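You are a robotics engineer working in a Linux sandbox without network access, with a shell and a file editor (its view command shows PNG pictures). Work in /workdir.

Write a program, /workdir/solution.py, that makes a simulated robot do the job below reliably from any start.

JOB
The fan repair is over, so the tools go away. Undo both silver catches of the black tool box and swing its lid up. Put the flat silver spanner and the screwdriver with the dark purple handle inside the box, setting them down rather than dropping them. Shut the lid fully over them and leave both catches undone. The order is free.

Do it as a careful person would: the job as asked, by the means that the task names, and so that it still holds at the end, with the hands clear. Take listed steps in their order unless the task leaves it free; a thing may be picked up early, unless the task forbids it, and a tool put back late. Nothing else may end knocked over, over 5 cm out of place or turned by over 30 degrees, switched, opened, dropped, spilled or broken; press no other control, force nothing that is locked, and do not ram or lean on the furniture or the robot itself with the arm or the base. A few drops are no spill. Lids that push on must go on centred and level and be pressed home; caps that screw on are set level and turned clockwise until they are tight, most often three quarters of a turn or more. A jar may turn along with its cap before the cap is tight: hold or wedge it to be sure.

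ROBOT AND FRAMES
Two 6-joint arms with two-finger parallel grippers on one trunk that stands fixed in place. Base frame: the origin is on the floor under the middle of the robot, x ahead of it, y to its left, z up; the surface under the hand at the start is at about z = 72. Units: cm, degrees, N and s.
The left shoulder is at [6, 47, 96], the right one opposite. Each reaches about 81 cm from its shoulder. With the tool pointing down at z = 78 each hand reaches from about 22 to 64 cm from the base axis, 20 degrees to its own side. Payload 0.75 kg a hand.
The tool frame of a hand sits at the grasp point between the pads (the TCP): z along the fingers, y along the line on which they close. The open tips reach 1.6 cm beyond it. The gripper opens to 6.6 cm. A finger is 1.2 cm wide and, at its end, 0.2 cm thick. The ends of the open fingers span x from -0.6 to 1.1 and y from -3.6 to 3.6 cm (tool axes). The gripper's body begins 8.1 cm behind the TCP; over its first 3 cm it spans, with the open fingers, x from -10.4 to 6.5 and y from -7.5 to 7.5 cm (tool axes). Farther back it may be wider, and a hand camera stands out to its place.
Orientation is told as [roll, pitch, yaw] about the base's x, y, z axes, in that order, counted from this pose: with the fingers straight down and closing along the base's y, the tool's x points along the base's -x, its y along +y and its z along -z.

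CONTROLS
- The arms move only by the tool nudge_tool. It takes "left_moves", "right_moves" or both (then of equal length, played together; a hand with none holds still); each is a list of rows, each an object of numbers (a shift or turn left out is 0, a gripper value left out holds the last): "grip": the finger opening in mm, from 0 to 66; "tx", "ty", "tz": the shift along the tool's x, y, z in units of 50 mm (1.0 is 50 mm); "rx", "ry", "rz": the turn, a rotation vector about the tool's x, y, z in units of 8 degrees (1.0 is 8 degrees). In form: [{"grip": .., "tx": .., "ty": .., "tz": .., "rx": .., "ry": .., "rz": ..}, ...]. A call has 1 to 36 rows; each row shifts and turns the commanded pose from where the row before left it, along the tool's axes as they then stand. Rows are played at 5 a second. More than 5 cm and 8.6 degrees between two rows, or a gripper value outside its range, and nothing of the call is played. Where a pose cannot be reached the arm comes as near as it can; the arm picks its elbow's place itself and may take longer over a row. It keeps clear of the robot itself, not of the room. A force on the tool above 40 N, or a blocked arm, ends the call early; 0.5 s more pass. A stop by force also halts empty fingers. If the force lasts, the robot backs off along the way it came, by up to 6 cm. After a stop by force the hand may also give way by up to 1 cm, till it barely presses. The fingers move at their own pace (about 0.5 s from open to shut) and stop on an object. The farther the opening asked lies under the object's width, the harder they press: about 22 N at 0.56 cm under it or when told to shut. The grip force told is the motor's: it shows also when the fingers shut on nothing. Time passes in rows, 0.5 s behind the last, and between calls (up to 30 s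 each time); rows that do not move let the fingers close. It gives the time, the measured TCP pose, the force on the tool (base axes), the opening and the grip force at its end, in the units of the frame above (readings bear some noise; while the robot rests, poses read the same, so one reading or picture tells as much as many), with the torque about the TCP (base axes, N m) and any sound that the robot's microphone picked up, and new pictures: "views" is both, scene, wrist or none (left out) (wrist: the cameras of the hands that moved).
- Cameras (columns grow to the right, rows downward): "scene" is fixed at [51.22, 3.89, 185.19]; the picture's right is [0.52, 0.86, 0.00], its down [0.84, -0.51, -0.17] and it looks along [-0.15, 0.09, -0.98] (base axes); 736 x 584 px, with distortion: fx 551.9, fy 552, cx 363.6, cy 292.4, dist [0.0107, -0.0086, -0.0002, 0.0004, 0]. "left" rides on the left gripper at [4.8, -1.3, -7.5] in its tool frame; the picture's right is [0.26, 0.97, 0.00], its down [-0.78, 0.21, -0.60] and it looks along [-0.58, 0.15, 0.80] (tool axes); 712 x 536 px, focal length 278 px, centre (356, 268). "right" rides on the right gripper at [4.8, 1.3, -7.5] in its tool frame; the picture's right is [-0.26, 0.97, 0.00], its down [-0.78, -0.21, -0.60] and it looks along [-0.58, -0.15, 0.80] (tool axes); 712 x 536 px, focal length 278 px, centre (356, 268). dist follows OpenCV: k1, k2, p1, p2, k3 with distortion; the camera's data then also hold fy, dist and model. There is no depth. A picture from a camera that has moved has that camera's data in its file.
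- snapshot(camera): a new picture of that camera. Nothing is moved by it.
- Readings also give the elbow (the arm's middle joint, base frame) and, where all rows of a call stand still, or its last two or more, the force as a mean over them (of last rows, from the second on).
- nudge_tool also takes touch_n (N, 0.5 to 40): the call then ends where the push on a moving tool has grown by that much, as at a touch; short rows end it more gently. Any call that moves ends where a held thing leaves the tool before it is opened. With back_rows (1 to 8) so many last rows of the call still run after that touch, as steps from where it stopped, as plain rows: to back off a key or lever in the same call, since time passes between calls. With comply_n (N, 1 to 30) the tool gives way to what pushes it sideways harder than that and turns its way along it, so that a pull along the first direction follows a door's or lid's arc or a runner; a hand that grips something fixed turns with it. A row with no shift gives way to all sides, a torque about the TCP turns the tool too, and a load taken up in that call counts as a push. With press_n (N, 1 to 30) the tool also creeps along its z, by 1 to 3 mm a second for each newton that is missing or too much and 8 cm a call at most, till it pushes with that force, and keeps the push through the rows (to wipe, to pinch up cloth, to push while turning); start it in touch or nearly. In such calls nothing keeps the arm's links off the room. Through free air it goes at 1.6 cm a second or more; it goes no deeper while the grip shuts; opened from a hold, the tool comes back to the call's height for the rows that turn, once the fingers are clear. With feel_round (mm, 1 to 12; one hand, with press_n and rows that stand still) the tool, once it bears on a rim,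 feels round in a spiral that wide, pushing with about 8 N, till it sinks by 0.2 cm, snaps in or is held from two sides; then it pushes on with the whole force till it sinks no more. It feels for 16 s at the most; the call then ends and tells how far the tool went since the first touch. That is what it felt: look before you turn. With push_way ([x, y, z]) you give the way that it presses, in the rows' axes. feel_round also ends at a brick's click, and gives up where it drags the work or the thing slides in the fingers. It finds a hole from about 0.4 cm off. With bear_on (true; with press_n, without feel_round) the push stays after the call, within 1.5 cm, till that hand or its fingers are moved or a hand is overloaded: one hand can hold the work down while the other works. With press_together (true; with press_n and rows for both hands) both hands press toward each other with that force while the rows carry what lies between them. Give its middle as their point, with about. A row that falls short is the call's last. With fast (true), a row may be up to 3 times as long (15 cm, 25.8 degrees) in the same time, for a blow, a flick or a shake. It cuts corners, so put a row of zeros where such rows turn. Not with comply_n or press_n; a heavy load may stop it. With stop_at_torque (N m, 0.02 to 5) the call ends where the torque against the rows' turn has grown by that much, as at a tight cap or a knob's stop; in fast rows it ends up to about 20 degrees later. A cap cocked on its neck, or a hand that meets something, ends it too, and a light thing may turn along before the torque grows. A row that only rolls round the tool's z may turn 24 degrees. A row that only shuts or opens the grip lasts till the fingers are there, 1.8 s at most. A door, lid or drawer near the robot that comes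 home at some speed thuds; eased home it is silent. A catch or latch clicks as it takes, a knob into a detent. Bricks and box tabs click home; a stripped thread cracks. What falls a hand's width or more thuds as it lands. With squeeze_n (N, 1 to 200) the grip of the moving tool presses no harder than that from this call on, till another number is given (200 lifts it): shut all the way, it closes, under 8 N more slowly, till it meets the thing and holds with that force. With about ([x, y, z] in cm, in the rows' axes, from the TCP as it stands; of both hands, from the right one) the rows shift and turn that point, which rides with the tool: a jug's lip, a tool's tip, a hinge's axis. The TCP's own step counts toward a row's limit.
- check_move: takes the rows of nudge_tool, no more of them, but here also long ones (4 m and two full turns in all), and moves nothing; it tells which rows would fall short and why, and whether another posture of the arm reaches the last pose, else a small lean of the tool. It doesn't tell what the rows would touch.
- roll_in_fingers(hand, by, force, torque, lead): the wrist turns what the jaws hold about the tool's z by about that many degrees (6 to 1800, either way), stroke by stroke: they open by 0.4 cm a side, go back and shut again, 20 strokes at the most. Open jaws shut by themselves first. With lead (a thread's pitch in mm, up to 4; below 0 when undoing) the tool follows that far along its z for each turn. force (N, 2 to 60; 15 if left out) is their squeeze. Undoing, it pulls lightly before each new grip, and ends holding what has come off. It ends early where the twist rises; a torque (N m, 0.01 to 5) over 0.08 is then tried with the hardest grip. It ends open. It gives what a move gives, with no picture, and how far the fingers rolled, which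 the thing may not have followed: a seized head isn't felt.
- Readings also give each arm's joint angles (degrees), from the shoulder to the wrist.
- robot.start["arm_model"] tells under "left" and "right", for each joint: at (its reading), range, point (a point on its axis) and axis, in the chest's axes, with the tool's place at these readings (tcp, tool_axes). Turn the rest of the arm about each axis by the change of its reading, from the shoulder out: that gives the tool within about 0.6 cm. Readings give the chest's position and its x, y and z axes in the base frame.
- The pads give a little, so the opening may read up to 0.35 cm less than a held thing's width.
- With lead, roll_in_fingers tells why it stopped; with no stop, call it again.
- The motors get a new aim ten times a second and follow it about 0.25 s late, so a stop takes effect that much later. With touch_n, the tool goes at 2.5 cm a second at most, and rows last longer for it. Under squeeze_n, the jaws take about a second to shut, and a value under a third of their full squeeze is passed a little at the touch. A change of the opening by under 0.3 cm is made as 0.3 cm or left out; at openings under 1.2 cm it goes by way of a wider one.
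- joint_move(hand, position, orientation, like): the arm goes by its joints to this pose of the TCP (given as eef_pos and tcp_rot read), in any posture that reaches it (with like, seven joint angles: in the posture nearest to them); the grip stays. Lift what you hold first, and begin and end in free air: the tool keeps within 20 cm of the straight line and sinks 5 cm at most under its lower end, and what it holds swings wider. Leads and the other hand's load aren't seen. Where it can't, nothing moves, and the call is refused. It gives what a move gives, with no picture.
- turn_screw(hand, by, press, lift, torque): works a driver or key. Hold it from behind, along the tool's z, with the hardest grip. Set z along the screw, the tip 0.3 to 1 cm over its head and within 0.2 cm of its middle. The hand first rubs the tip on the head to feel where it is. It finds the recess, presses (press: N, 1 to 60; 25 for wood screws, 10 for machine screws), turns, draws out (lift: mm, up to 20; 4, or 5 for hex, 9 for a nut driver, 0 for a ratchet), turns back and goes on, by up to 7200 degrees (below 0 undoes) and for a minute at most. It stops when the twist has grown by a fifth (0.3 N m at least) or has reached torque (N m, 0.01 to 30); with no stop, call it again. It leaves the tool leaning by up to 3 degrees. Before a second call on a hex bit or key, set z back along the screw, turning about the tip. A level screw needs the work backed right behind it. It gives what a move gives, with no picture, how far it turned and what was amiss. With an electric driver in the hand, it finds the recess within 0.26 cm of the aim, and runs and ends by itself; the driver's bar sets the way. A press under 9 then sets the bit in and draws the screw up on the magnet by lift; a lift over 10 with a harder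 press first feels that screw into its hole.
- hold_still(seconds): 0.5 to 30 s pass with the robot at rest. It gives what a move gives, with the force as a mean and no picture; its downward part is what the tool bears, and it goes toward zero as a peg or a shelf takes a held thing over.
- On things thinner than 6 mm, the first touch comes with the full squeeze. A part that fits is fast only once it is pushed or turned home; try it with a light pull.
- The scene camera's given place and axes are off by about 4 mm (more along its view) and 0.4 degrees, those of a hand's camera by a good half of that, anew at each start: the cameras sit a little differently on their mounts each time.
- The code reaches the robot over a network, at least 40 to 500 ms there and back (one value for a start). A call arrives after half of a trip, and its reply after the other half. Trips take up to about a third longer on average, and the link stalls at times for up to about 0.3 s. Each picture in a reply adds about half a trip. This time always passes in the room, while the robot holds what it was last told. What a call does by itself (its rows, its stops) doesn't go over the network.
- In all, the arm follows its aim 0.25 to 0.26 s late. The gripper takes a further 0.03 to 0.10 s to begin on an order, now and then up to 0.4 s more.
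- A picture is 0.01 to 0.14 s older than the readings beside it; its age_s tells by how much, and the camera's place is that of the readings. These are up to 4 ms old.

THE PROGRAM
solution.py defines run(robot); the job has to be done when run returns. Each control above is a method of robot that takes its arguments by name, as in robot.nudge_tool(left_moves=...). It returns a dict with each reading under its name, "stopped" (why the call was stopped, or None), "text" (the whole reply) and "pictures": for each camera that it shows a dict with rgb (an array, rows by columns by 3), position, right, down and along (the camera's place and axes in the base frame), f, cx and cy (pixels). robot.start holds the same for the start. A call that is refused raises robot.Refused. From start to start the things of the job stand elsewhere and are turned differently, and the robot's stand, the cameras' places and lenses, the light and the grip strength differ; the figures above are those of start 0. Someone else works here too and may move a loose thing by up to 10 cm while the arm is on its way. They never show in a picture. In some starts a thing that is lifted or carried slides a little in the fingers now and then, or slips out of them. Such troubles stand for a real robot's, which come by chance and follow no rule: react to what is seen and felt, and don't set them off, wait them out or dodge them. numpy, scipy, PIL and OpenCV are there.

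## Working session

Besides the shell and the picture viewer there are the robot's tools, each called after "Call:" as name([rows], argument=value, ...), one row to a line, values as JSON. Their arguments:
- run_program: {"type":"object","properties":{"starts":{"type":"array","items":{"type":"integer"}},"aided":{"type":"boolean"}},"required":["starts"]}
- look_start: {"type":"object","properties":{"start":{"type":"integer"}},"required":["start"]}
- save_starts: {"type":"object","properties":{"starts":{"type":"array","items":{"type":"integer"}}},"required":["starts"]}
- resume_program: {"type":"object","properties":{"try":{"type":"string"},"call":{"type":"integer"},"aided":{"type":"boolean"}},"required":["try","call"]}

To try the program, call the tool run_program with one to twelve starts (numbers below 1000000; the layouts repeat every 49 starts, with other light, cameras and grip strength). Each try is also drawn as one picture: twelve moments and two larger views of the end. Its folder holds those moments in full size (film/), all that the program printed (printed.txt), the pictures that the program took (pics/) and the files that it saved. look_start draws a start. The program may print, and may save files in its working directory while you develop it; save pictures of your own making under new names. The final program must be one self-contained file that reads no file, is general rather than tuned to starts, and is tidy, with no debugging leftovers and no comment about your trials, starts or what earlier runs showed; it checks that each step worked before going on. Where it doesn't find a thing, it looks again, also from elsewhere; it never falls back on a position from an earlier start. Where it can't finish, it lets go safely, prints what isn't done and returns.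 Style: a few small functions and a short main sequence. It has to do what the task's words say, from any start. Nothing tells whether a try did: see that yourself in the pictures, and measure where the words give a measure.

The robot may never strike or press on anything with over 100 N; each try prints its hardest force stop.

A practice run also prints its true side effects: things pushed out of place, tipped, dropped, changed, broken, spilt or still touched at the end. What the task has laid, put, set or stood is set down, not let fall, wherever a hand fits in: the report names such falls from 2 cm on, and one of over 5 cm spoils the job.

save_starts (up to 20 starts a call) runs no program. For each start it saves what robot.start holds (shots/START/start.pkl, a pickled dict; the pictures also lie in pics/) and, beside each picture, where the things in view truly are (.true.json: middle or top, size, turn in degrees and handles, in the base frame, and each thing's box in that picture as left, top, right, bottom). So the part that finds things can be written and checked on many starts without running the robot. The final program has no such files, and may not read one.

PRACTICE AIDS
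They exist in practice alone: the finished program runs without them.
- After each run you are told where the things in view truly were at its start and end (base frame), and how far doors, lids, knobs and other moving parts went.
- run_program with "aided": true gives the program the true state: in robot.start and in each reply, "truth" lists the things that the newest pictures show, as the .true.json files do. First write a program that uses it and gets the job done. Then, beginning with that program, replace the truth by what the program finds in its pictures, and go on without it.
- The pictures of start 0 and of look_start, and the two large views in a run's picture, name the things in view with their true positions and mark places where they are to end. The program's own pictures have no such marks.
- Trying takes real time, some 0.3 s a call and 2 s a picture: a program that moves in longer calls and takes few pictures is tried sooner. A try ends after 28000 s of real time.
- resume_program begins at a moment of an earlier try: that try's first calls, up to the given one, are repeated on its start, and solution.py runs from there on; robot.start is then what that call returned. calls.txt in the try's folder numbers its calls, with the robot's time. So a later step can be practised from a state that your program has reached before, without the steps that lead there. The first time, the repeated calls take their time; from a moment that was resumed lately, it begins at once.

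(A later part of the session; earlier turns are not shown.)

```bash
cd /workdir && ls runs/054_start229 | tr '\n' ' '; for s in 229 48 45; do echo; echo "## $s"; grep -v "nudge_tool$\|snapshot$" runs/054_start$s/calls.txt | cut -c1-200 | head; ls runs/054_start$s/pics | grep png | sed 's/.png//; s/_scene/s/; s/_left/l/; s/_right/r/' | tail -n +26 | tr '\n' ' '; done; head -c 600 runs/054_start229/pics/$(ls runs/054_start229/pics | grep left.json | tail -1)
```

```text
calls.txt film film.png pics printed.txt solution.py 
## 229
045s 046s 047s 048s 049s 050r 067r 069s 072s 081s 083s 091s 092s 093s 094s 095s 097s 107s 108s 109l 121s 122l 124r 127l 129r 132s 133s 134r 153r 156s 157s 158r 160s 161s 163s 171s 172s 173s 174s 175s 176r 179l 183r 185s 186s 187l 189r 190r 192s 193s 195s 204s 205s 206r 207r 209l 211r 214s 215s 216r 218s 
## 48
044s 045s 046s 047s 048s 051s 064s 066s 074s 075s 076s 077s 078s 080s 088s 089s 090l 113l 116s 117l 136l 139s 140r 142s 143r 145l 148r 150l 153r 156l 160s 161r 163s 164r 165r 167l 170r 173l 176s 177r 191s 192r 193r 195l 197s 198s 199r 217r 219s 220s 221l 223s 224s 226s 234s 235s 236s 237s 238s 239r 241s 242s 243l 245r 246r 248s 249s 252s 259s 260s 261r 262r 264s 265s 266l 268r 269r 271l 273r 277l 280s 281r 283s 284r 285r 287s 
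## 45
046s 047s 048s 049s 050s 053s 065s 067s 073s 074s 075s 076s 077s 079s 088s 089s 090l 107l 109s 110s 111l 128l 131s 132l 151l 153s 155r 174r 176s 177s 178r 180s 181r 184s 186s 196s 197s {"position": [46.77, 0.31, 100.52], "right": [0.4459, -0.7975, 0.4063], "down": [-0.8753, -0.294, 0.3839], "along": [-0.1867, -0.5269, -0.8292], "f": 278.1, "cx": 356.0, "cy": 268.0, "age_s": 0.043}
```

View /workdir/runs/054_start229/film.png

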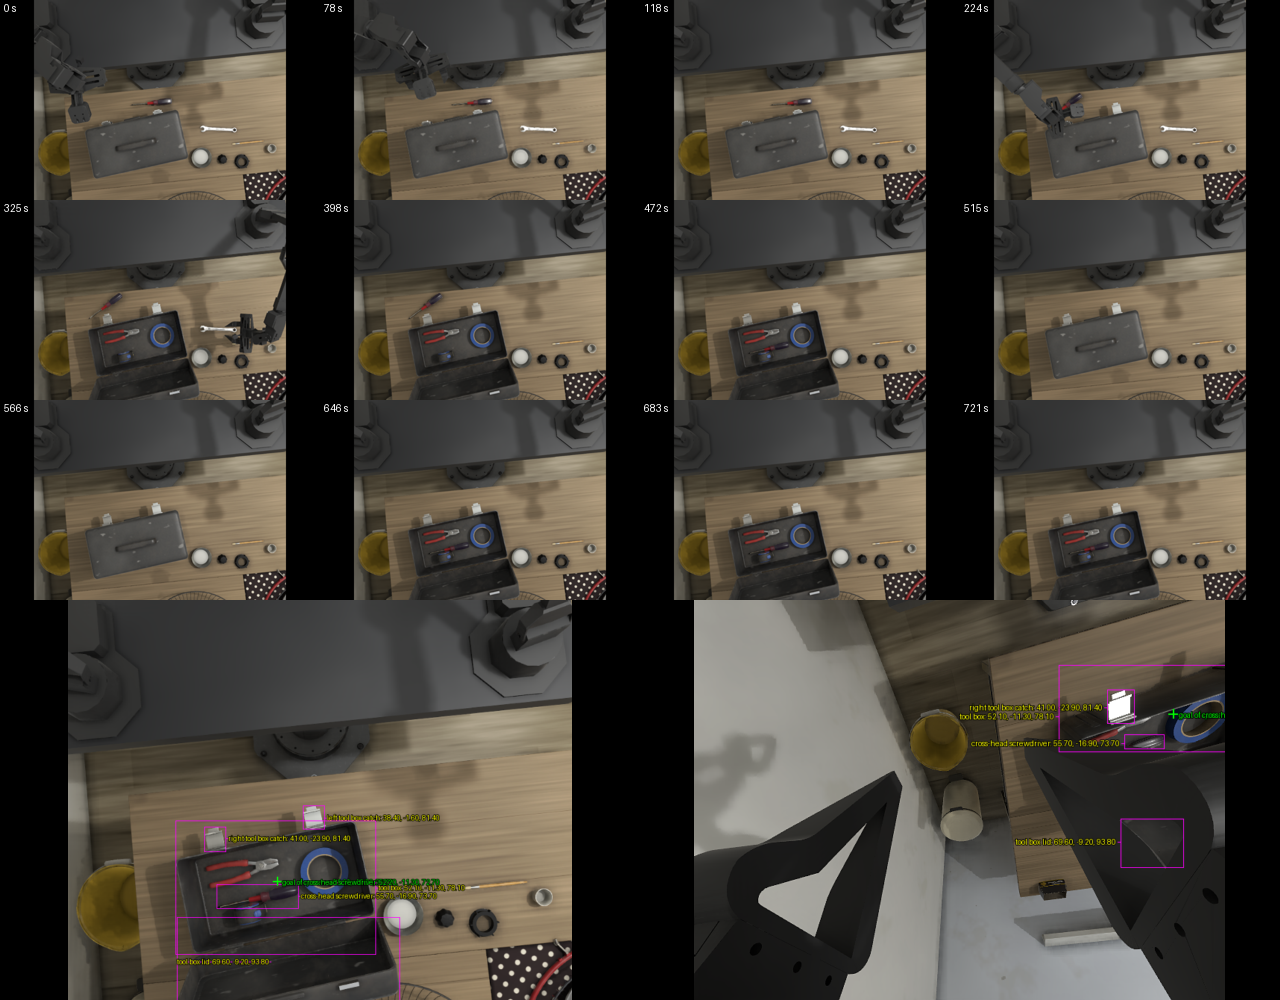

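```bash
cd /workdir; ls; wc -l src/*; md5sum solution.py; ls runs | tail -15
```

```text
__pycache__
crop.py
dev
edlib.py
last.sh
mk.sh
mont.py
old
open.pkl
par.sh
pics
runs
shots
solution.py
src
src_048
src_before_tidy
start0
sub.py
summ.py
tab.py
v
  321 src/p1.py
  229 src/p2.py
  114 src/p3.py
   98 src/p4.py
  112 src/p45.py
  223 src/p5.py
  252 src/p6.py
   64 src/p7.py
 1413 total
a5afb7a5b1f9731af31041c29904529f  solution.py
052_start176
052_start180
053_start167
054_start216
054_start229
054_start245
054_start40
054_start41
054_start42
054_start43
054_start44
054_start45
054_start46
054_start47
054_start48
```

```bash
cd /workdir; cat src/p1*.py src/p2*.py
```

```text
"""Put the spanner and the screwdriver away in the tool box. Units: cm and degrees."""
import copy
import itertools

import cv2
import numpy as np
from scipy.ndimage import map_coordinates
from scipy.spatial.transform import Rotation

X, Y, Z = 0, 1, 2
TABLE = 72.0


class Unfinished(Exception):
    """A step of the job could not be done."""


# ---------------------------------------------------------------- geometry

def shift(x=0.0, y=0.0, z=0.0):
    """Translations as 4x4 matrices; the arguments broadcast."""
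    offset = np.stack(np.broadcast_arrays(x, y, z), -1)
    pose = np.tile(np.eye(4), offset.shape[:-1] + (1, 1))
    pose[..., :3, 3] = offset
    return pose


def rot(axis, angle):
    """Rotations about X, Y or Z as 4x4 matrices."""
    i, j = (axis + 1) % 3, (axis + 2) % 3
    pose = np.tile(np.eye(4), np.shape(angle) + (1, 1))
    pose[..., i, i] = pose[..., j, j] = np.cos(np.radians(angle))
    pose[..., j, i] = np.sin(np.radians(angle))
    pose[..., i, j] = -pose[..., j, i]
    return pose


def small_pose(values):
    return shift(*values[:3]) @ rot(X, values[3]) @ rot(Y, values[4]) @ rot(Z, values[5])


def place(pose, points):
    """Points (n, 3) of a frame, seen from outside it."""
    return np.asarray(points, float) @ np.swapaxes(pose[..., :3, :3], -1, -2) + pose[..., None, :3, 3]


def unit(vectors):
    return vectors / np.linalg.norm(vectors, axis=-1, keepdims=True)


def angle_of(y, x):
    return np.degrees(np.arctan2(y, x))


def wrapped(angle):
    return (angle + 180) % 360 - 180


def step_size(step):
    """Length of a motion in cm, 2.5 degrees of turn counting as 1 cm."""
    turn = np.degrees(np.arccos(np.clip((np.trace(step, axis1=-2, axis2=-1) - 2) / 2, -1, 1)))
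    return np.maximum(np.linalg.norm(step[..., :3, 3], axis=-1), turn / 2.5)


def fraction(step, share):
    part = shift(*share * step[:3, 3])
    part[:3, :3] = Rotation.from_rotvec(share * Rotation.from_matrix(step[:3, :3]).as_rotvec()).as_matrix()
    return part


def resampled(points, lengths):
    """Evenly spaced points on a polyline, at most one unit of the given segment lengths apart."""
    along = np.r_[0, np.cumsum(lengths + 1e-6)]
    stops = np.linspace(0, along[-1], int(along[-1]) + 2)
    return np.stack([np.interp(stops, along, column) for column in points.T], -1)


def grid(*axes):
    """All combinations of the given values, one flat array per axis."""
    return [a.ravel() for a in np.meshgrid(*axes, indexing="ij")]


def choices(*axes):
    """Like grid, as columns that broadcast against the steps of a path."""
    return [column[:, None] for column in grid(*axes)]


inverse = np.linalg.inv

# ---------------------------------------------------------------- the arms

LOWEST = np.array([-45, -55, 27, -168, 12, -168])
HIGHEST = np.array([95, 66, 150, 168, 121, 168])
PARKED = np.array([-15, -20, 91, 0, 109, -15.0])
HAND_LENGTH, TIP = 19.97, 1.6


def link_poses(side, q):
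    """Frames of the upper arm, the forearm and the tool; side is 1 (right) or -1 (left)."""
    q = np.moveaxis(np.asarray(q, float), -1, 0)
    upper = shift(6, -47 * side, 96) @ rot(Z, side * q[0]) @ rot(Y, q[1])
    fore = upper @ shift(5.95, 0, 30) @ rot(Y, q[2])
    wrist = fore @ shift(z=30) @ rot(Z, side * q[3]) @ rot(Y, q[4]) @ rot(Z, side * q[5])
    return upper, fore, wrist @ shift(z=HAND_LENGTH)


def joints_for(side, tool):
    """Joint angles that give these tool poses; NaN where there are none."""
    x, y, z = np.moveaxis((tool @ shift(z=-HAND_LENGTH))[..., :3, 3] - [6, -47 * side, 96], -1, 0)
    upper, kink = np.hypot(5.95, 30), angle_of(5.95, 30)
    bend = np.arccos(np.clip((x * x + y * y + z * z - upper ** 2 - 900) / (60 * upper), -1, 1))
    waist, elbow = angle_of(y, x), np.degrees(bend) + kink
    shoulder = angle_of(np.hypot(x, y), z) - angle_of(30 * np.sin(bend), upper + 30 * np.cos(bend)) - kink
    rest = rot(Y, -shoulder - elbow) @ rot(Z, -waist) @ tool
    q = np.stack([side * waist, shoulder, elbow, side * angle_of(rest[..., 1, 2], rest[..., 0, 2]),
                  np.degrees(np.arccos(np.clip(rest[..., 2, 2], -1, 1))),
                  side * angle_of(rest[..., 2, 1], -rest[..., 2, 0])], -1)
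    return np.where(((q >= LOWEST) & (q <= HIGHEST)).all(-1, keepdims=True), q, np.nan)


def gravity_load(q):
    """Rough gravity torque on each joint, in N m."""
    _, shoulder, elbow, roll, pitch, _ = np.moveaxis(np.radians(q), -1, 0)
    fore = shoulder + elbow
    hand = np.sin(fore) * np.cos(pitch) + np.cos(fore) * np.cos(roll) * np.sin(pitch)
    at_elbow = 3.3 * np.sin(fore) + 0.65 * hand
    at_shoulder = at_elbow + 5.7 * np.sin(shoulder) + 1.1 * np.cos(shoulder)
    return at_shoulder[..., None] * np.eye(6)[1] + at_elbow[..., None] * np.eye(6)[2]


def servo_lag(q, way):
    """How far the command leads the joints while they move the given way (-1 to 1)."""
    load = gravity_load(q)
    return way * ([0.15, 0.5, 0.25, 0.25, 0.27, 0.18] + 0.09 * abs(load)) - load * [0, 0.22, 0.13, 0, 0, 0]


class Arm:
    """One arm, moved in true joint angles: reading errors and joint friction are made up for."""

    def __init__(self, robot, hand):
        self.robot, self.hand, self.side = robot, hand, 1 if hand == "right" else -1
        self.errors = np.zeros(14)      # joint offsets (6), sag (2), camera mount (6)
        self.reply, self.heard = robot.start, ""
        self.command, self.way = self.tool, np.zeros(6)
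        self.grip, self.jams = 6.6, []      # jams: tool poses at which the hand met something unforeseen
        self.parted_at = None       # the tool pose after the last call that began with a thing in the hand

    @property
    def reading(self):
        return np.delete(self.reply[self.hand + "_joint angles"], 2)

    @property
    def gap(self):
        return self.reply[self.hand + "_finger_gap"]

    @property
    def holding(self):
        return self.grip == 0 and self.gap > 0.5

    @property
    def joints(self):
        return self.corrected(self.reading, self.errors)

    @property
    def tool(self):
        return link_poses(self.side, self.joints)[2]

    @staticmethod
    def corrected(reading, errors):
        return reading + errors[:6] + gravity_load(reading) * np.r_[0, errors[6:8], 0, 0, 0]

    def as_read(self, q):
        return 2 * q - self.corrected(q, self.errors)

    def camera_pose(self, reading, errors):
        mount = shift(4.8, 1.3 * self.side, -7.5) @ rot(Z, 90 + 14.83 * self.side) @ rot(X, -36.65)
        return link_poses(self.side, self.corrected(reading, errors))[2] @ small_pose(errors[8:]) @ mount

    def follow(self, path, grips=None, pace=2.5, free=True, **options):
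        """Go through joint waypoints, about pace cm a row. Tells whether the arm got through."""
        grips = np.r_[self.grip, np.broadcast_to(self.grip if grips is None else grips, len(path))]
        points = np.c_[np.vstack([self.joints, path]), grips, np.pad(np.broadcast_to(pace, len(path)), (1, 0), "edge")]
        points = resampled(points, abs(np.diff(points, axis=0)).max(1) / 2)
        tools = link_poses(self.side, points[:, :6])[2]
        steps = np.maximum(step_size(inverse(tools[:-1]) @ tools[1:]), abs(np.diff(points, axis=0)).max(1) / 3)
        points = resampled(points, steps / points[1:, 7])
        for first in range(0, len(points) - 1, 32):
            if not self.play(points[first:first + 33], free, **(options if first + 33 >= len(points) else {})):
                return False
        return True

    def play(self, points, free, **options):
        """One call of the robot; in free air its reply also corrects the tracked command."""
        rows = []
        for before, point in zip(points, points[1:]):
            q = point[:6]
            self.way = np.clip(self.way + (q - before[:6]) / 0.12, -1, 1)
            goal = link_poses(self.side, self.as_read(q) + servo_lag(q, self.way))[2]
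            step = inverse(self.command) @ goal
            step = fraction(step, min(1, 3.3 / (step_size(step) + 1e-9)))
            self.command = self.command @ step
            turn = Rotation.from_matrix(step[:3, :3]).as_rotvec(degrees=True)
            values = np.r_[step[:3, 3] / 5, turn / 8, np.clip(10 * point[6], 0, 66)]
            rows.append(dict(zip(("tx", "ty", "tz", "rx", "ry", "rz", "grip"), values.tolist())))
        held, self.grip = self.holding, points[-1, 6]
        self.reply = self.robot.nudge_tool(**{self.hand + "_moves": rows + [{}] * 2}, **options)
        self.parted_at = self.tool if held else self.parted_at
        self.heard += "".join(line for line in self.reply["text"].splitlines() if "heard" in line)
        slip = inverse(self.command) @ link_poses(self.side, self.reading + servo_lag(self.reading, self.way))[2]
        if self.reply["stopped"] or step_size(slip) > 4:
            self.command, self.way = link_poses(self.side, self.reading)[2], np.zeros(6)
            return False
        if "out of reach" in self.reply["text"]:        # the remaining rows were not played
            self.command = self.command @ slip
        elif free:
            self.command = self.command @ fraction(slip, 0.8 * min(1, 1.5 / (step_size(slip) + 1e-9)))
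        return True

    def short_of(self, q):
        """How far the fingertips are from their place at a joint pose."""
        return np.linalg.norm((self.tool - link_poses(self.side, q)[2]) @ [0, 0, TIP, 1])

    def settle(self, q, within=0.12):
        """Home in on a joint pose in free air."""
        for _ in range(3):
            if self.short_of(q) > within:
                self.follow([q])


# ---------------------------------------------------------------- keeping clear

def hand_shape(gap, fingers=5):
    """Balls (x, y, z, radius) that cover the hand, in the tool frame; fewer finger sections leave out the tips."""
    balls = [(0, 0, z, 3.6) for z in (-13, -17, -20)] + [(5, 0, -8, 2.0), (-8, 0, -10.5, 2.6), (-7, 0, -13, 3.2)]
    balls += [(x, y, -9.8, 1.8) for x in (-1.2, 1.2) for y in (-5.9, -3, 0, 3, 5.9)]
    balls += [(x, j * y, z, 1.25) for x, y, z in ((-9.5, 1, -11), (-0.5, gap / 2 + 2.7, -8)) for j in (-1, 1)]
    sections = (8, 2.4, 3.3), (6, 2.4, 3.0), (3.5, 1.6, 1.9), (1.5, 0.8, 1.1), (0.15, 0.3, 0.6)
    for back, thick, half in sections[:fingers]:
        balls += [(0.2 + i * (half - thick / 2), j * (gap + thick) / 2, TIP - back, thick / 2)
                  for i in (-1, 1) for j in (-1, 1)]
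    return np.array(balls)


def block(frame, low, high):
    """An obstacle: the inverse of its centre's pose, and its half sizes."""
    low, high = np.array(low, float), np.array(high, float)
    return np.float32(inverse(frame @ shift(*(low + high) / 2))), np.float32((high - low)[:, None] / 2)


def distance(blocks, points):
    """Distance of points (..., n, 3) from the nearest obstacle."""
    columns, nearest = np.ascontiguousarray(points.reshape(-1, 3).T, np.float32), np.float32(np.inf)
    for to_block, half in blocks:
        out = abs(to_block[:3, :3] @ columns + to_block[:3, 3:]) - half
        nearest = np.minimum(nearest, np.sqrt((np.maximum(out, 0) ** 2).sum(0)) + np.minimum(out.max(0), 0))
    return nearest.reshape(points.shape[:-1])


def clearance(side, q, shape, blocks):
    """Least room between the obstacles and the arm with this hand shape; -9 out of reach."""
    _, fore, tool = link_poses(side, q)
    points = np.concatenate([place(tool, shape[:, :3]), place(fore, [(0, 0, z) for z in range(0, 30, 5)])], -2)
    return np.nan_to_num((distance(blocks, points) - np.r_[shape[:, 3], [3.8] * 6]).min(-1), nan=-9)


ROBOT = [block(np.eye(4), (-30, -60, 78), (18, 60, 83.5)), block(np.eye(4), (-25, -8, 78), (-8, 8, 200))]
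WALLS = [block(np.eye(4), (-50, -120, 0), (150, -76, 200)), block(np.eye(4), (-50, 85, 0), (150, 120, 200))]


def table_top(height=0.0):
    return [block(np.eye(4), (-50, -120, 0), (150, 120, TABLE + height))]


def route(side, start, goal, shape, blocks):
    """Joint waypoints to the goal that keep 3 cm of room, or as much as the ends have, or at need less."""
    rng, share = np.random.default_rng(0), np.linspace(0, 1, 33)[1:-1]
    weights = np.maximum(1 - abs(3 * share[:, None] - np.arange(4)), 0)
    at_start, at_goal = clearance(side, [start, goal], shape, blocks)
    near_ends = np.minimum(at_start + 12 * share, at_goal + 12 * (1 - share))
    for room, less in ((3, 0.3), (2.5, 0.8), (2, 1.2)):
        for spread in (0, 8, 16, 16, 30, 30, 45, 45):
            vias = np.array([2 * start + goal, start + 2 * goal]) / 3
            vias = vias + spread * (rng.normal(size=(150, 1, 6)) + 0.6 * rng.normal(size=(150, 2, 6)))
            vias = np.clip(vias[:150 if spread else 1], LOWEST, HIGHEST)
            ways = np.concatenate([np.tile(start, (len(vias), 1, 1)), vias, np.tile(goal, (len(vias), 1, 1))], 1)
            ways = ways[(clearance(side, weights @ ways, shape, blocks) >= np.minimum(room, near_ends) - less).all(1)]
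            if len(ways):
                return ways[np.linalg.norm(np.diff(ways, axis=1), axis=2).sum(1).argmin(), 1:]
        if start is not PARKED and goal is not PARKED:
            return np.vstack([route(side, start, PARKED, shape, blocks), route(side, PARKED, goal, shape, blocks)])
    raise Unfinished("there is no free way for an arm")


def travel(arm, goal, blocks, grip=None, load=(), **options):
    """Move through free air to a joint pose."""
    shape = np.vstack([hand_shape(arm.gap), hand_shape(arm.gap if grip is None else grip), *load])
    for pace in (2.5, 1.2, 1.2):
        if arm.follow(route(arm.side, arm.joints, goal, shape, blocks), grip, pace, **options):
            return
    raise Unfinished(f"the {arm.hand} arm is held up on its way")


def path_costs(arm, tools, shape, blocks, room=0.3):
    """How hard these tool paths (paths, poses, 4, 4) are on the arm; infinite where reach or room is lacking."""
    q = joints_for(arm.side, tools)
    strain = np.maximum(1 - np.minimum(q - LOWEST, HIGHEST - q) / [10, 10, 20, 20, 20, 20], 0).sum(-1).max(-1)
    jump = abs(np.diff(q, axis=1)).max((1, 2))
    costs = np.where(jump < 30, 2 * strain + jump / 30, np.inf)
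    guard = clearance(arm.side, arm.as_read(q[jump < 30]), hand_shape(6.6), ROBOT)      # as the robot checks itself
    spare = np.minimum(clearance(arm.side, q[jump < 30], shape, blocks) - room, guard - 0.5).min(-1)
    costs[jump < 30] += np.where(spare < 0, np.inf, np.maximum(1.5 - spare, 0) ** 2)
    for jam in arm.jams:
        costs += 6 * np.exp(-(step_size(inverse(jam) @ tools).min(-1) / 7) ** 2)
    return costs


def best_path(arms, tools, cost, shape, blocks):
    """The easiest of these tool paths as (cost, arm, joint path); no arm if none can be followed."""
    costs = cost + np.array([path_costs(arm, tools, shape, blocks) for arm in arms])
    hand, index = np.unravel_index(costs.argmin(), costs.shape)
    return costs.min(), arms[hand] if costs.min() < np.inf else None, joints_for(arms[hand].side, tools[index])
# ---------------------------------------------------------------- pictures

class View:
    """A picture; a hand's picture keeps the arm and its joint readings."""

    def __init__(self, picture, arm=None):
        self.arm, self.reading = arm, arm and arm.reading
        self.rgb = picture["rgb"]
        self.lens = np.array([[picture["f"], 0, picture["cx"] - 0.5],
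                              [0, picture.get("fy", picture["f"]), picture["cy"] - 0.5], [0, 0, 1]])
        if "dist" in picture:
            self.rgb = cv2.undistort(self.rgb, self.lens, np.array(picture["dist"]))
        self.told = shift(*picture["position"])
        self.told[:3, :3] = np.column_stack([picture["right"], picture["down"], picture["along"]])
        self.pose = arm.camera_pose(arm.reading, arm.errors) if arm else self.told
        self.logs = np.log(cv2.GaussianBlur(self.rgb.astype(np.float32), (0, 0), 0.7) + 4)
        self.warmth, self.light = self.logs[..., 0] - self.logs[..., 2], self.logs.mean(-1)

    def pixels(self, points):
        seen = place(inverse(self.pose), points) @ self.lens.T
        return seen[..., :2] / np.maximum(seen[..., 2:], 1e-3)

    def rays(self, pixels):
        return unit(np.c_[pixels, np.ones(len(pixels))] @ inverse(self.lens).T)

    def unhidden(self, pixels):
        """Which pixels the open fingers leave free."""
        return (pixels[..., 1] < 175) | (abs(pixels[..., 0] - 356) < 70) | (self.arm is None)

    def sample(self, image, pixels):
        """Values at these pixels; NaN outside the picture and on the fingers."""
        values = map_coordinates(image, [pixels[..., 1], pixels[..., 0]], order=1, cval=np.nan)
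        return np.where(self.unhidden(pixels), values, np.nan)


def fit(misses, values, sigmas, tolerance, means):
    """Two robust Gauss-Newton steps; misses beyond the tolerance count less and less."""
    for _ in range(2):
        now = misses(values)
        weights = 1 / np.hypot(tolerance, now) / np.sqrt(2)
        slopes = np.array([misses(values + 1e-3 * step) - now for step in np.diag(sigmas)]) * weights / 1e-3
        pull = slopes @ (weights * now) + (values - means) / sigmas
        values = values - sigmas * np.linalg.solve(slopes @ slopes.T + np.eye(len(values)), pull)
    return values


def turned(poses, vectors):
    return (poses[..., :3, :3] @ vectors[..., None])[..., 0]


def joined(parts):
    return [np.concatenate(column) for column in zip(*parts)]


# ---------------------------------------------------------------- finding the box

HINGE = shift(-10.7, 0, 84.4)       # in the box's frame: x out of its front, z the height
BODY_PROFILE = [(0.8, 72), (0.35, 84.3)]       # (inset from 40 x 21 cm, height)
LID_PROFILE = [(0, 84.4), (0.4, 88.5), (0.56, 89.1), (1.0, 89.54), (1.6, 89.7)]
OPEN_LID_PROFILE = np.add(LID_PROFILE, (0.25, 0))
SHUT, OPEN = 0, 105
CATCH_PIVOT, CATCH_SPACING = shift(10.7, 0, 82.3), 11.2


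def flat_pose(values):
    return shift(values[0], values[1]) @ rot(Z, values[2])


def lid_swing(angle):
    """The motion of the lid in the box's frame."""
    return HINGE @ rot(Y, -np.asarray(angle)) @ inverse(HINGE)


def catch_outline(count):
    """Points on the sides and tips of the undone catches, their edges' directions and outward normals."""
    out, left, ends = np.array([0.985, 0, -0.17]), np.array([0, 1.0, 0]), np.linspace(-0.8, 0.8, count // 3)
    rims = [(2.3 * out + 2.1 * left, out, left), (2.3 * out - 2.1 * left, out, -left), (4.65 * out, left, out)]
    return joined([(place(CATCH_PIVOT @ shift(y=side * CATCH_SPACING), [middle + end * edge]), [edge], [normal])
                   for side in (-1, 1) for middle, edge, normal in rims for end in ends])


def outline(eye, lid, count):
    """Points on the box's silhouette from an eye (box frame), their edges' directions and outward normals."""
    solids = [(0, BODY_PROFILE), (lid, OPEN_LID_PROFILE)] if lid else [(0, BODY_PROFILE[:1] + LID_PROFILE)]
    parts = []
    for swing, profile in solids:
        rings = place(lid_swing(swing), [[(i * (10.5 - inset), j * (20 - inset), z)
                                          for i, j in ((1, 1), (-1, 1), (-1, -1), (1, -1))] for inset, z in profile])
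        starts, edges = rings.reshape(-1, 3), (np.roll(rings, 1, axis=1) - rings).reshape(-1, 3)
        normals = unit(np.cross(starts - eye, edges))
        normals *= np.sign(normals @ (eye - starts.mean(0)))[:, None]
        outer = (normals @ (starts - eye).T).max(1) < 1e-6
        parts.append(joined([((starts + share * edges)[outer], edges[outer], normals[outer])
                             for share in np.linspace(0.14, 0.86, count)]))
    if lid:
        parts = [[column[((own[0] - eye) @ other[2].T).max(1) > 2] for column in own]
                 for own, other in (parts, parts[::-1])] + [catch_outline(count)]
    return joined(parts)


def find_edges(view, box, lid, reach):
    """Look across the outline for the step from box to background: points, directions and the rays that saw them."""
    points, edges, normals = outline(place(inverse(box), view.pose[None, :3, 3])[0], lid, 24)
    pixels = view.pixels(place(box, points))
    across = unit(view.pixels(place(box, points + 0.05 * normals)) - pixels)
    steps = np.arange(-reach - 1, reach + 1.1, 0.25)
    profile = view.sample(view.warmth + 0.3 * view.light, pixels[:, None] + steps[:, None] * across[:, None])
    rise = np.nan_to_num(profile[:, 8:] - profile[:, :-8])
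    seen = rise.max(1) > 0.14
    return points[seen], edges[seen], view.rays(pixels + steps[4:-4][rise.argmax(1), None] * across)[seen]


def edge_misses(cameras, points, edges, rays):
    """By how many pixels the rays pass the box's edges, for cameras in the box's frame."""
    return 278 * (unit(np.cross(turned(cameras, rays), edges)) * unit(points - cameras[..., :3, 3])).sum(1)


def find_box(view, lid, near, spread, turn):
    """The box as (x, y, heading) around a guess in a scene picture, and the share of its outline that shows."""
    x, y = grid(near[0] + np.arange(-spread, spread + 1), near[1] + np.arange(-spread, spread + 1))
    best = (-np.inf,)
    for heading in near[2] + np.arange(-turn, turn + 1, 3):
        eye = place(inverse(flat_pose((*near[:2], heading))), view.pose[None, :3, 3])[0]
        points, _, normals = outline(eye, lid, 6)
        outside, inside = (view.sample(view.warmth + 0.3 * view.light,
                                       view.pixels(place(flat_pose((x, y, heading)), points + out * normals)))
                           for out in (0.9, -0.9))
        steps = np.clip((outside - inside) / 0.35, -0.3, 1)
        scores = np.nansum(steps, 1) / len(points)
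        top = scores.argmax()
        best = max(best, (scores[top], x[top], y[top], heading, np.nanmean(steps[top])))
    box = np.array(best[1:4], float)
    for reach in (9, 6, 4, 2, 2):
        found = find_edges(view, flat_pose(box), lid, reach)
        found = [column[found[0][:, Z] > TABLE + 1] for column in found]    # the walls mirror the table at their foot
        box = fit(lambda at: edge_misses(inverse(flat_pose(at)) @ view.pose, *found), box, np.ones(3), reach / 8, box)
    return box, best[4]


def lid_top(view, box):
    """Log brightness of the place where the top of the shut lid lies."""
    return top_view(view, flat_pose(box) @ shift(z=89.7), 17)[..., round(9 / CELL):-round(9 / CELL)].mean(0)


def catch_looks(view, box):
    """Log brightness of the places where the undone catches stand out; one row for each catch."""
    side, x, y, z = grid([-1, 1], np.arange(12.5, 15.1, 0.5), np.arange(-1, 1.1, 0.5), [81.7])
    spots = place(flat_pose(box), np.c_[x, y + side * CATCH_SPACING, z])
    return view.sample(view.light, view.pixels(spots)).reshape(2, -1)


def catch_shine(views, box):
    """How much brighter than the wall beside them the places of the shut catches look."""
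    shines = [0.0]
    for view, y in itertools.product(views, (-CATCH_SPACING, CATCH_SPACING)):
        spots = place(flat_pose(box), [(11.7, y, 84), (10.5, y / 2, 83), (10.5, y * 1.5, 83)])
        if unit(view.pose[:3, 3] - spots[0]) @ flat_pose(box)[:3, 0] > 0.35:
            light = view.sample(view.light, view.pixels(spots))
            shines.append(light[0] - light[1:].max())
    return np.nanmedian(shines)


# ---------------------------------------------------------------- calibration

ARM_SIGMAS = np.r_[1, 0.6, 0.6, 4, 1.5, 2, 0.04, 0.1, [0.25] * 3, [0.3] * 3]
SCENE_SIGMAS = np.r_[0.4, 0.4, 1.2, [0.4] * 3]
# In pixels: the misses tolerated, and how far the box's edges are sought in the hands' pictures.
FIT_STAGES = (12, 0), (6, 0), (3, 0), (1.5, 0), (0.8, 0), (4, 16), (2, 8), (1, 4), (0.6, 2.5), (0.5, 2.5)


def features(view):
    """SIFT features as rays and descriptors."""
    grey = (255 * (cv2.cvtColor(view.rgb, cv2.COLOR_RGB2GRAY) / 255) ** 0.6).astype(np.uint8)
    spots, looks = cv2.SIFT_create(2000, contrastThreshold=0.012).detectAndCompute(grey, None)
    pixels = np.array([spot.pt for spot in spots]) - 0.25
    keep = view.unhidden(pixels)
    return view.rays(pixels[keep]), np.sqrt(looks / looks.sum(1, keepdims=True))[keep]


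def matches(views):
    """Pairs of rays to the same spot: first views, their rays, second views, their rays."""
    found, poses, pairs = [features(view) for view in views], np.array([view.pose for view in views]), []
    for i, j in zip(*np.triu_indices(len(views), 1)):
        gaps = np.sqrt(np.maximum(2 - 2 * found[i][1] @ found[j][1].T, 0))
        best, two = gaps.argmin(1), np.partition(gaps, 1, axis=1)
        sure = (two[:, 0] < 0.78 * two[:, 1]) & (gaps.argmin(0)[best] == np.arange(len(best)))
        pair = np.full(sure.sum(), i), found[i][0][sure], np.full(sure.sum(), j), found[j][0][best[sure]]
        near = abs(ray_misses(poses, *pair)) < 50
        pairs.append([column[near & (near.sum() >= 8)] for column in pair])
    return joined(pairs)


def ray_misses(poses, i, first, j, second):
    """By how many pixels matched rays pass each other."""
    base, first, second = unit(poses[i, :3, 3] - poses[j, :3, 3]), turned(poses[i], first), turned(poses[j], second)
    across = np.cross(base, first), np.cross(base, second)
    return 278 * (across[0] * second).sum(1) / np.sqrt((across[0] ** 2 + across[1] ** 2).sum(1))


def calibrate(arms, views, scene, box):
    """Fit both arms' errors, the scene camera's and the box's place to all pictures.

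    The views come arm by arm. Gives the scene camera's pose, the box and the median miss in pixels."""
    readings = [np.reshape([view.reading for view in views if view.arm is arm], (-1, 6)) for arm in arms]
    pairs, views = matches(views), views + [scene]

    def cameras(values):
        hands = [arm.camera_pose(*known) for arm, *known in zip(arms, readings, values[:28].reshape(2, 14))]
        return np.concatenate(hands + [[scene.told @ small_pose(values[28:34])]])

    def misses(values):
        poses = cameras(values)
        in_box = inverse(flat_pose(values[34:])) @ poses
        return np.r_[ray_misses(poses, *pairs), edge_misses(in_box[seen_by], *edges)]

    values = means = np.r_[np.zeros(34), box]
    for tolerance, reach in FIT_STAGES:
        for view, pose in zip(views, cameras(values)):
            view.pose = pose
        found = [find_edges(view, flat_pose(values[34:]), SHUT, reach) for view in (views if reach else [scene])]
        edges = joined(found)
        seen_by = np.repeat(np.arange(-len(found), 0), [len(part[0]) for part in found])
        values = fit(misses, values, np.r_[ARM_SIGMAS, ARM_SIGMAS, SCENE_SIGMAS, 2, 2, 2], tolerance, means)
    arms[0].errors, arms[1].errors = values[:28].reshape(2, 14)
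    for view, pose in zip(views, cameras(values)):
        view.pose = pose
    return values[34:], np.median(abs(misses(values)))
```

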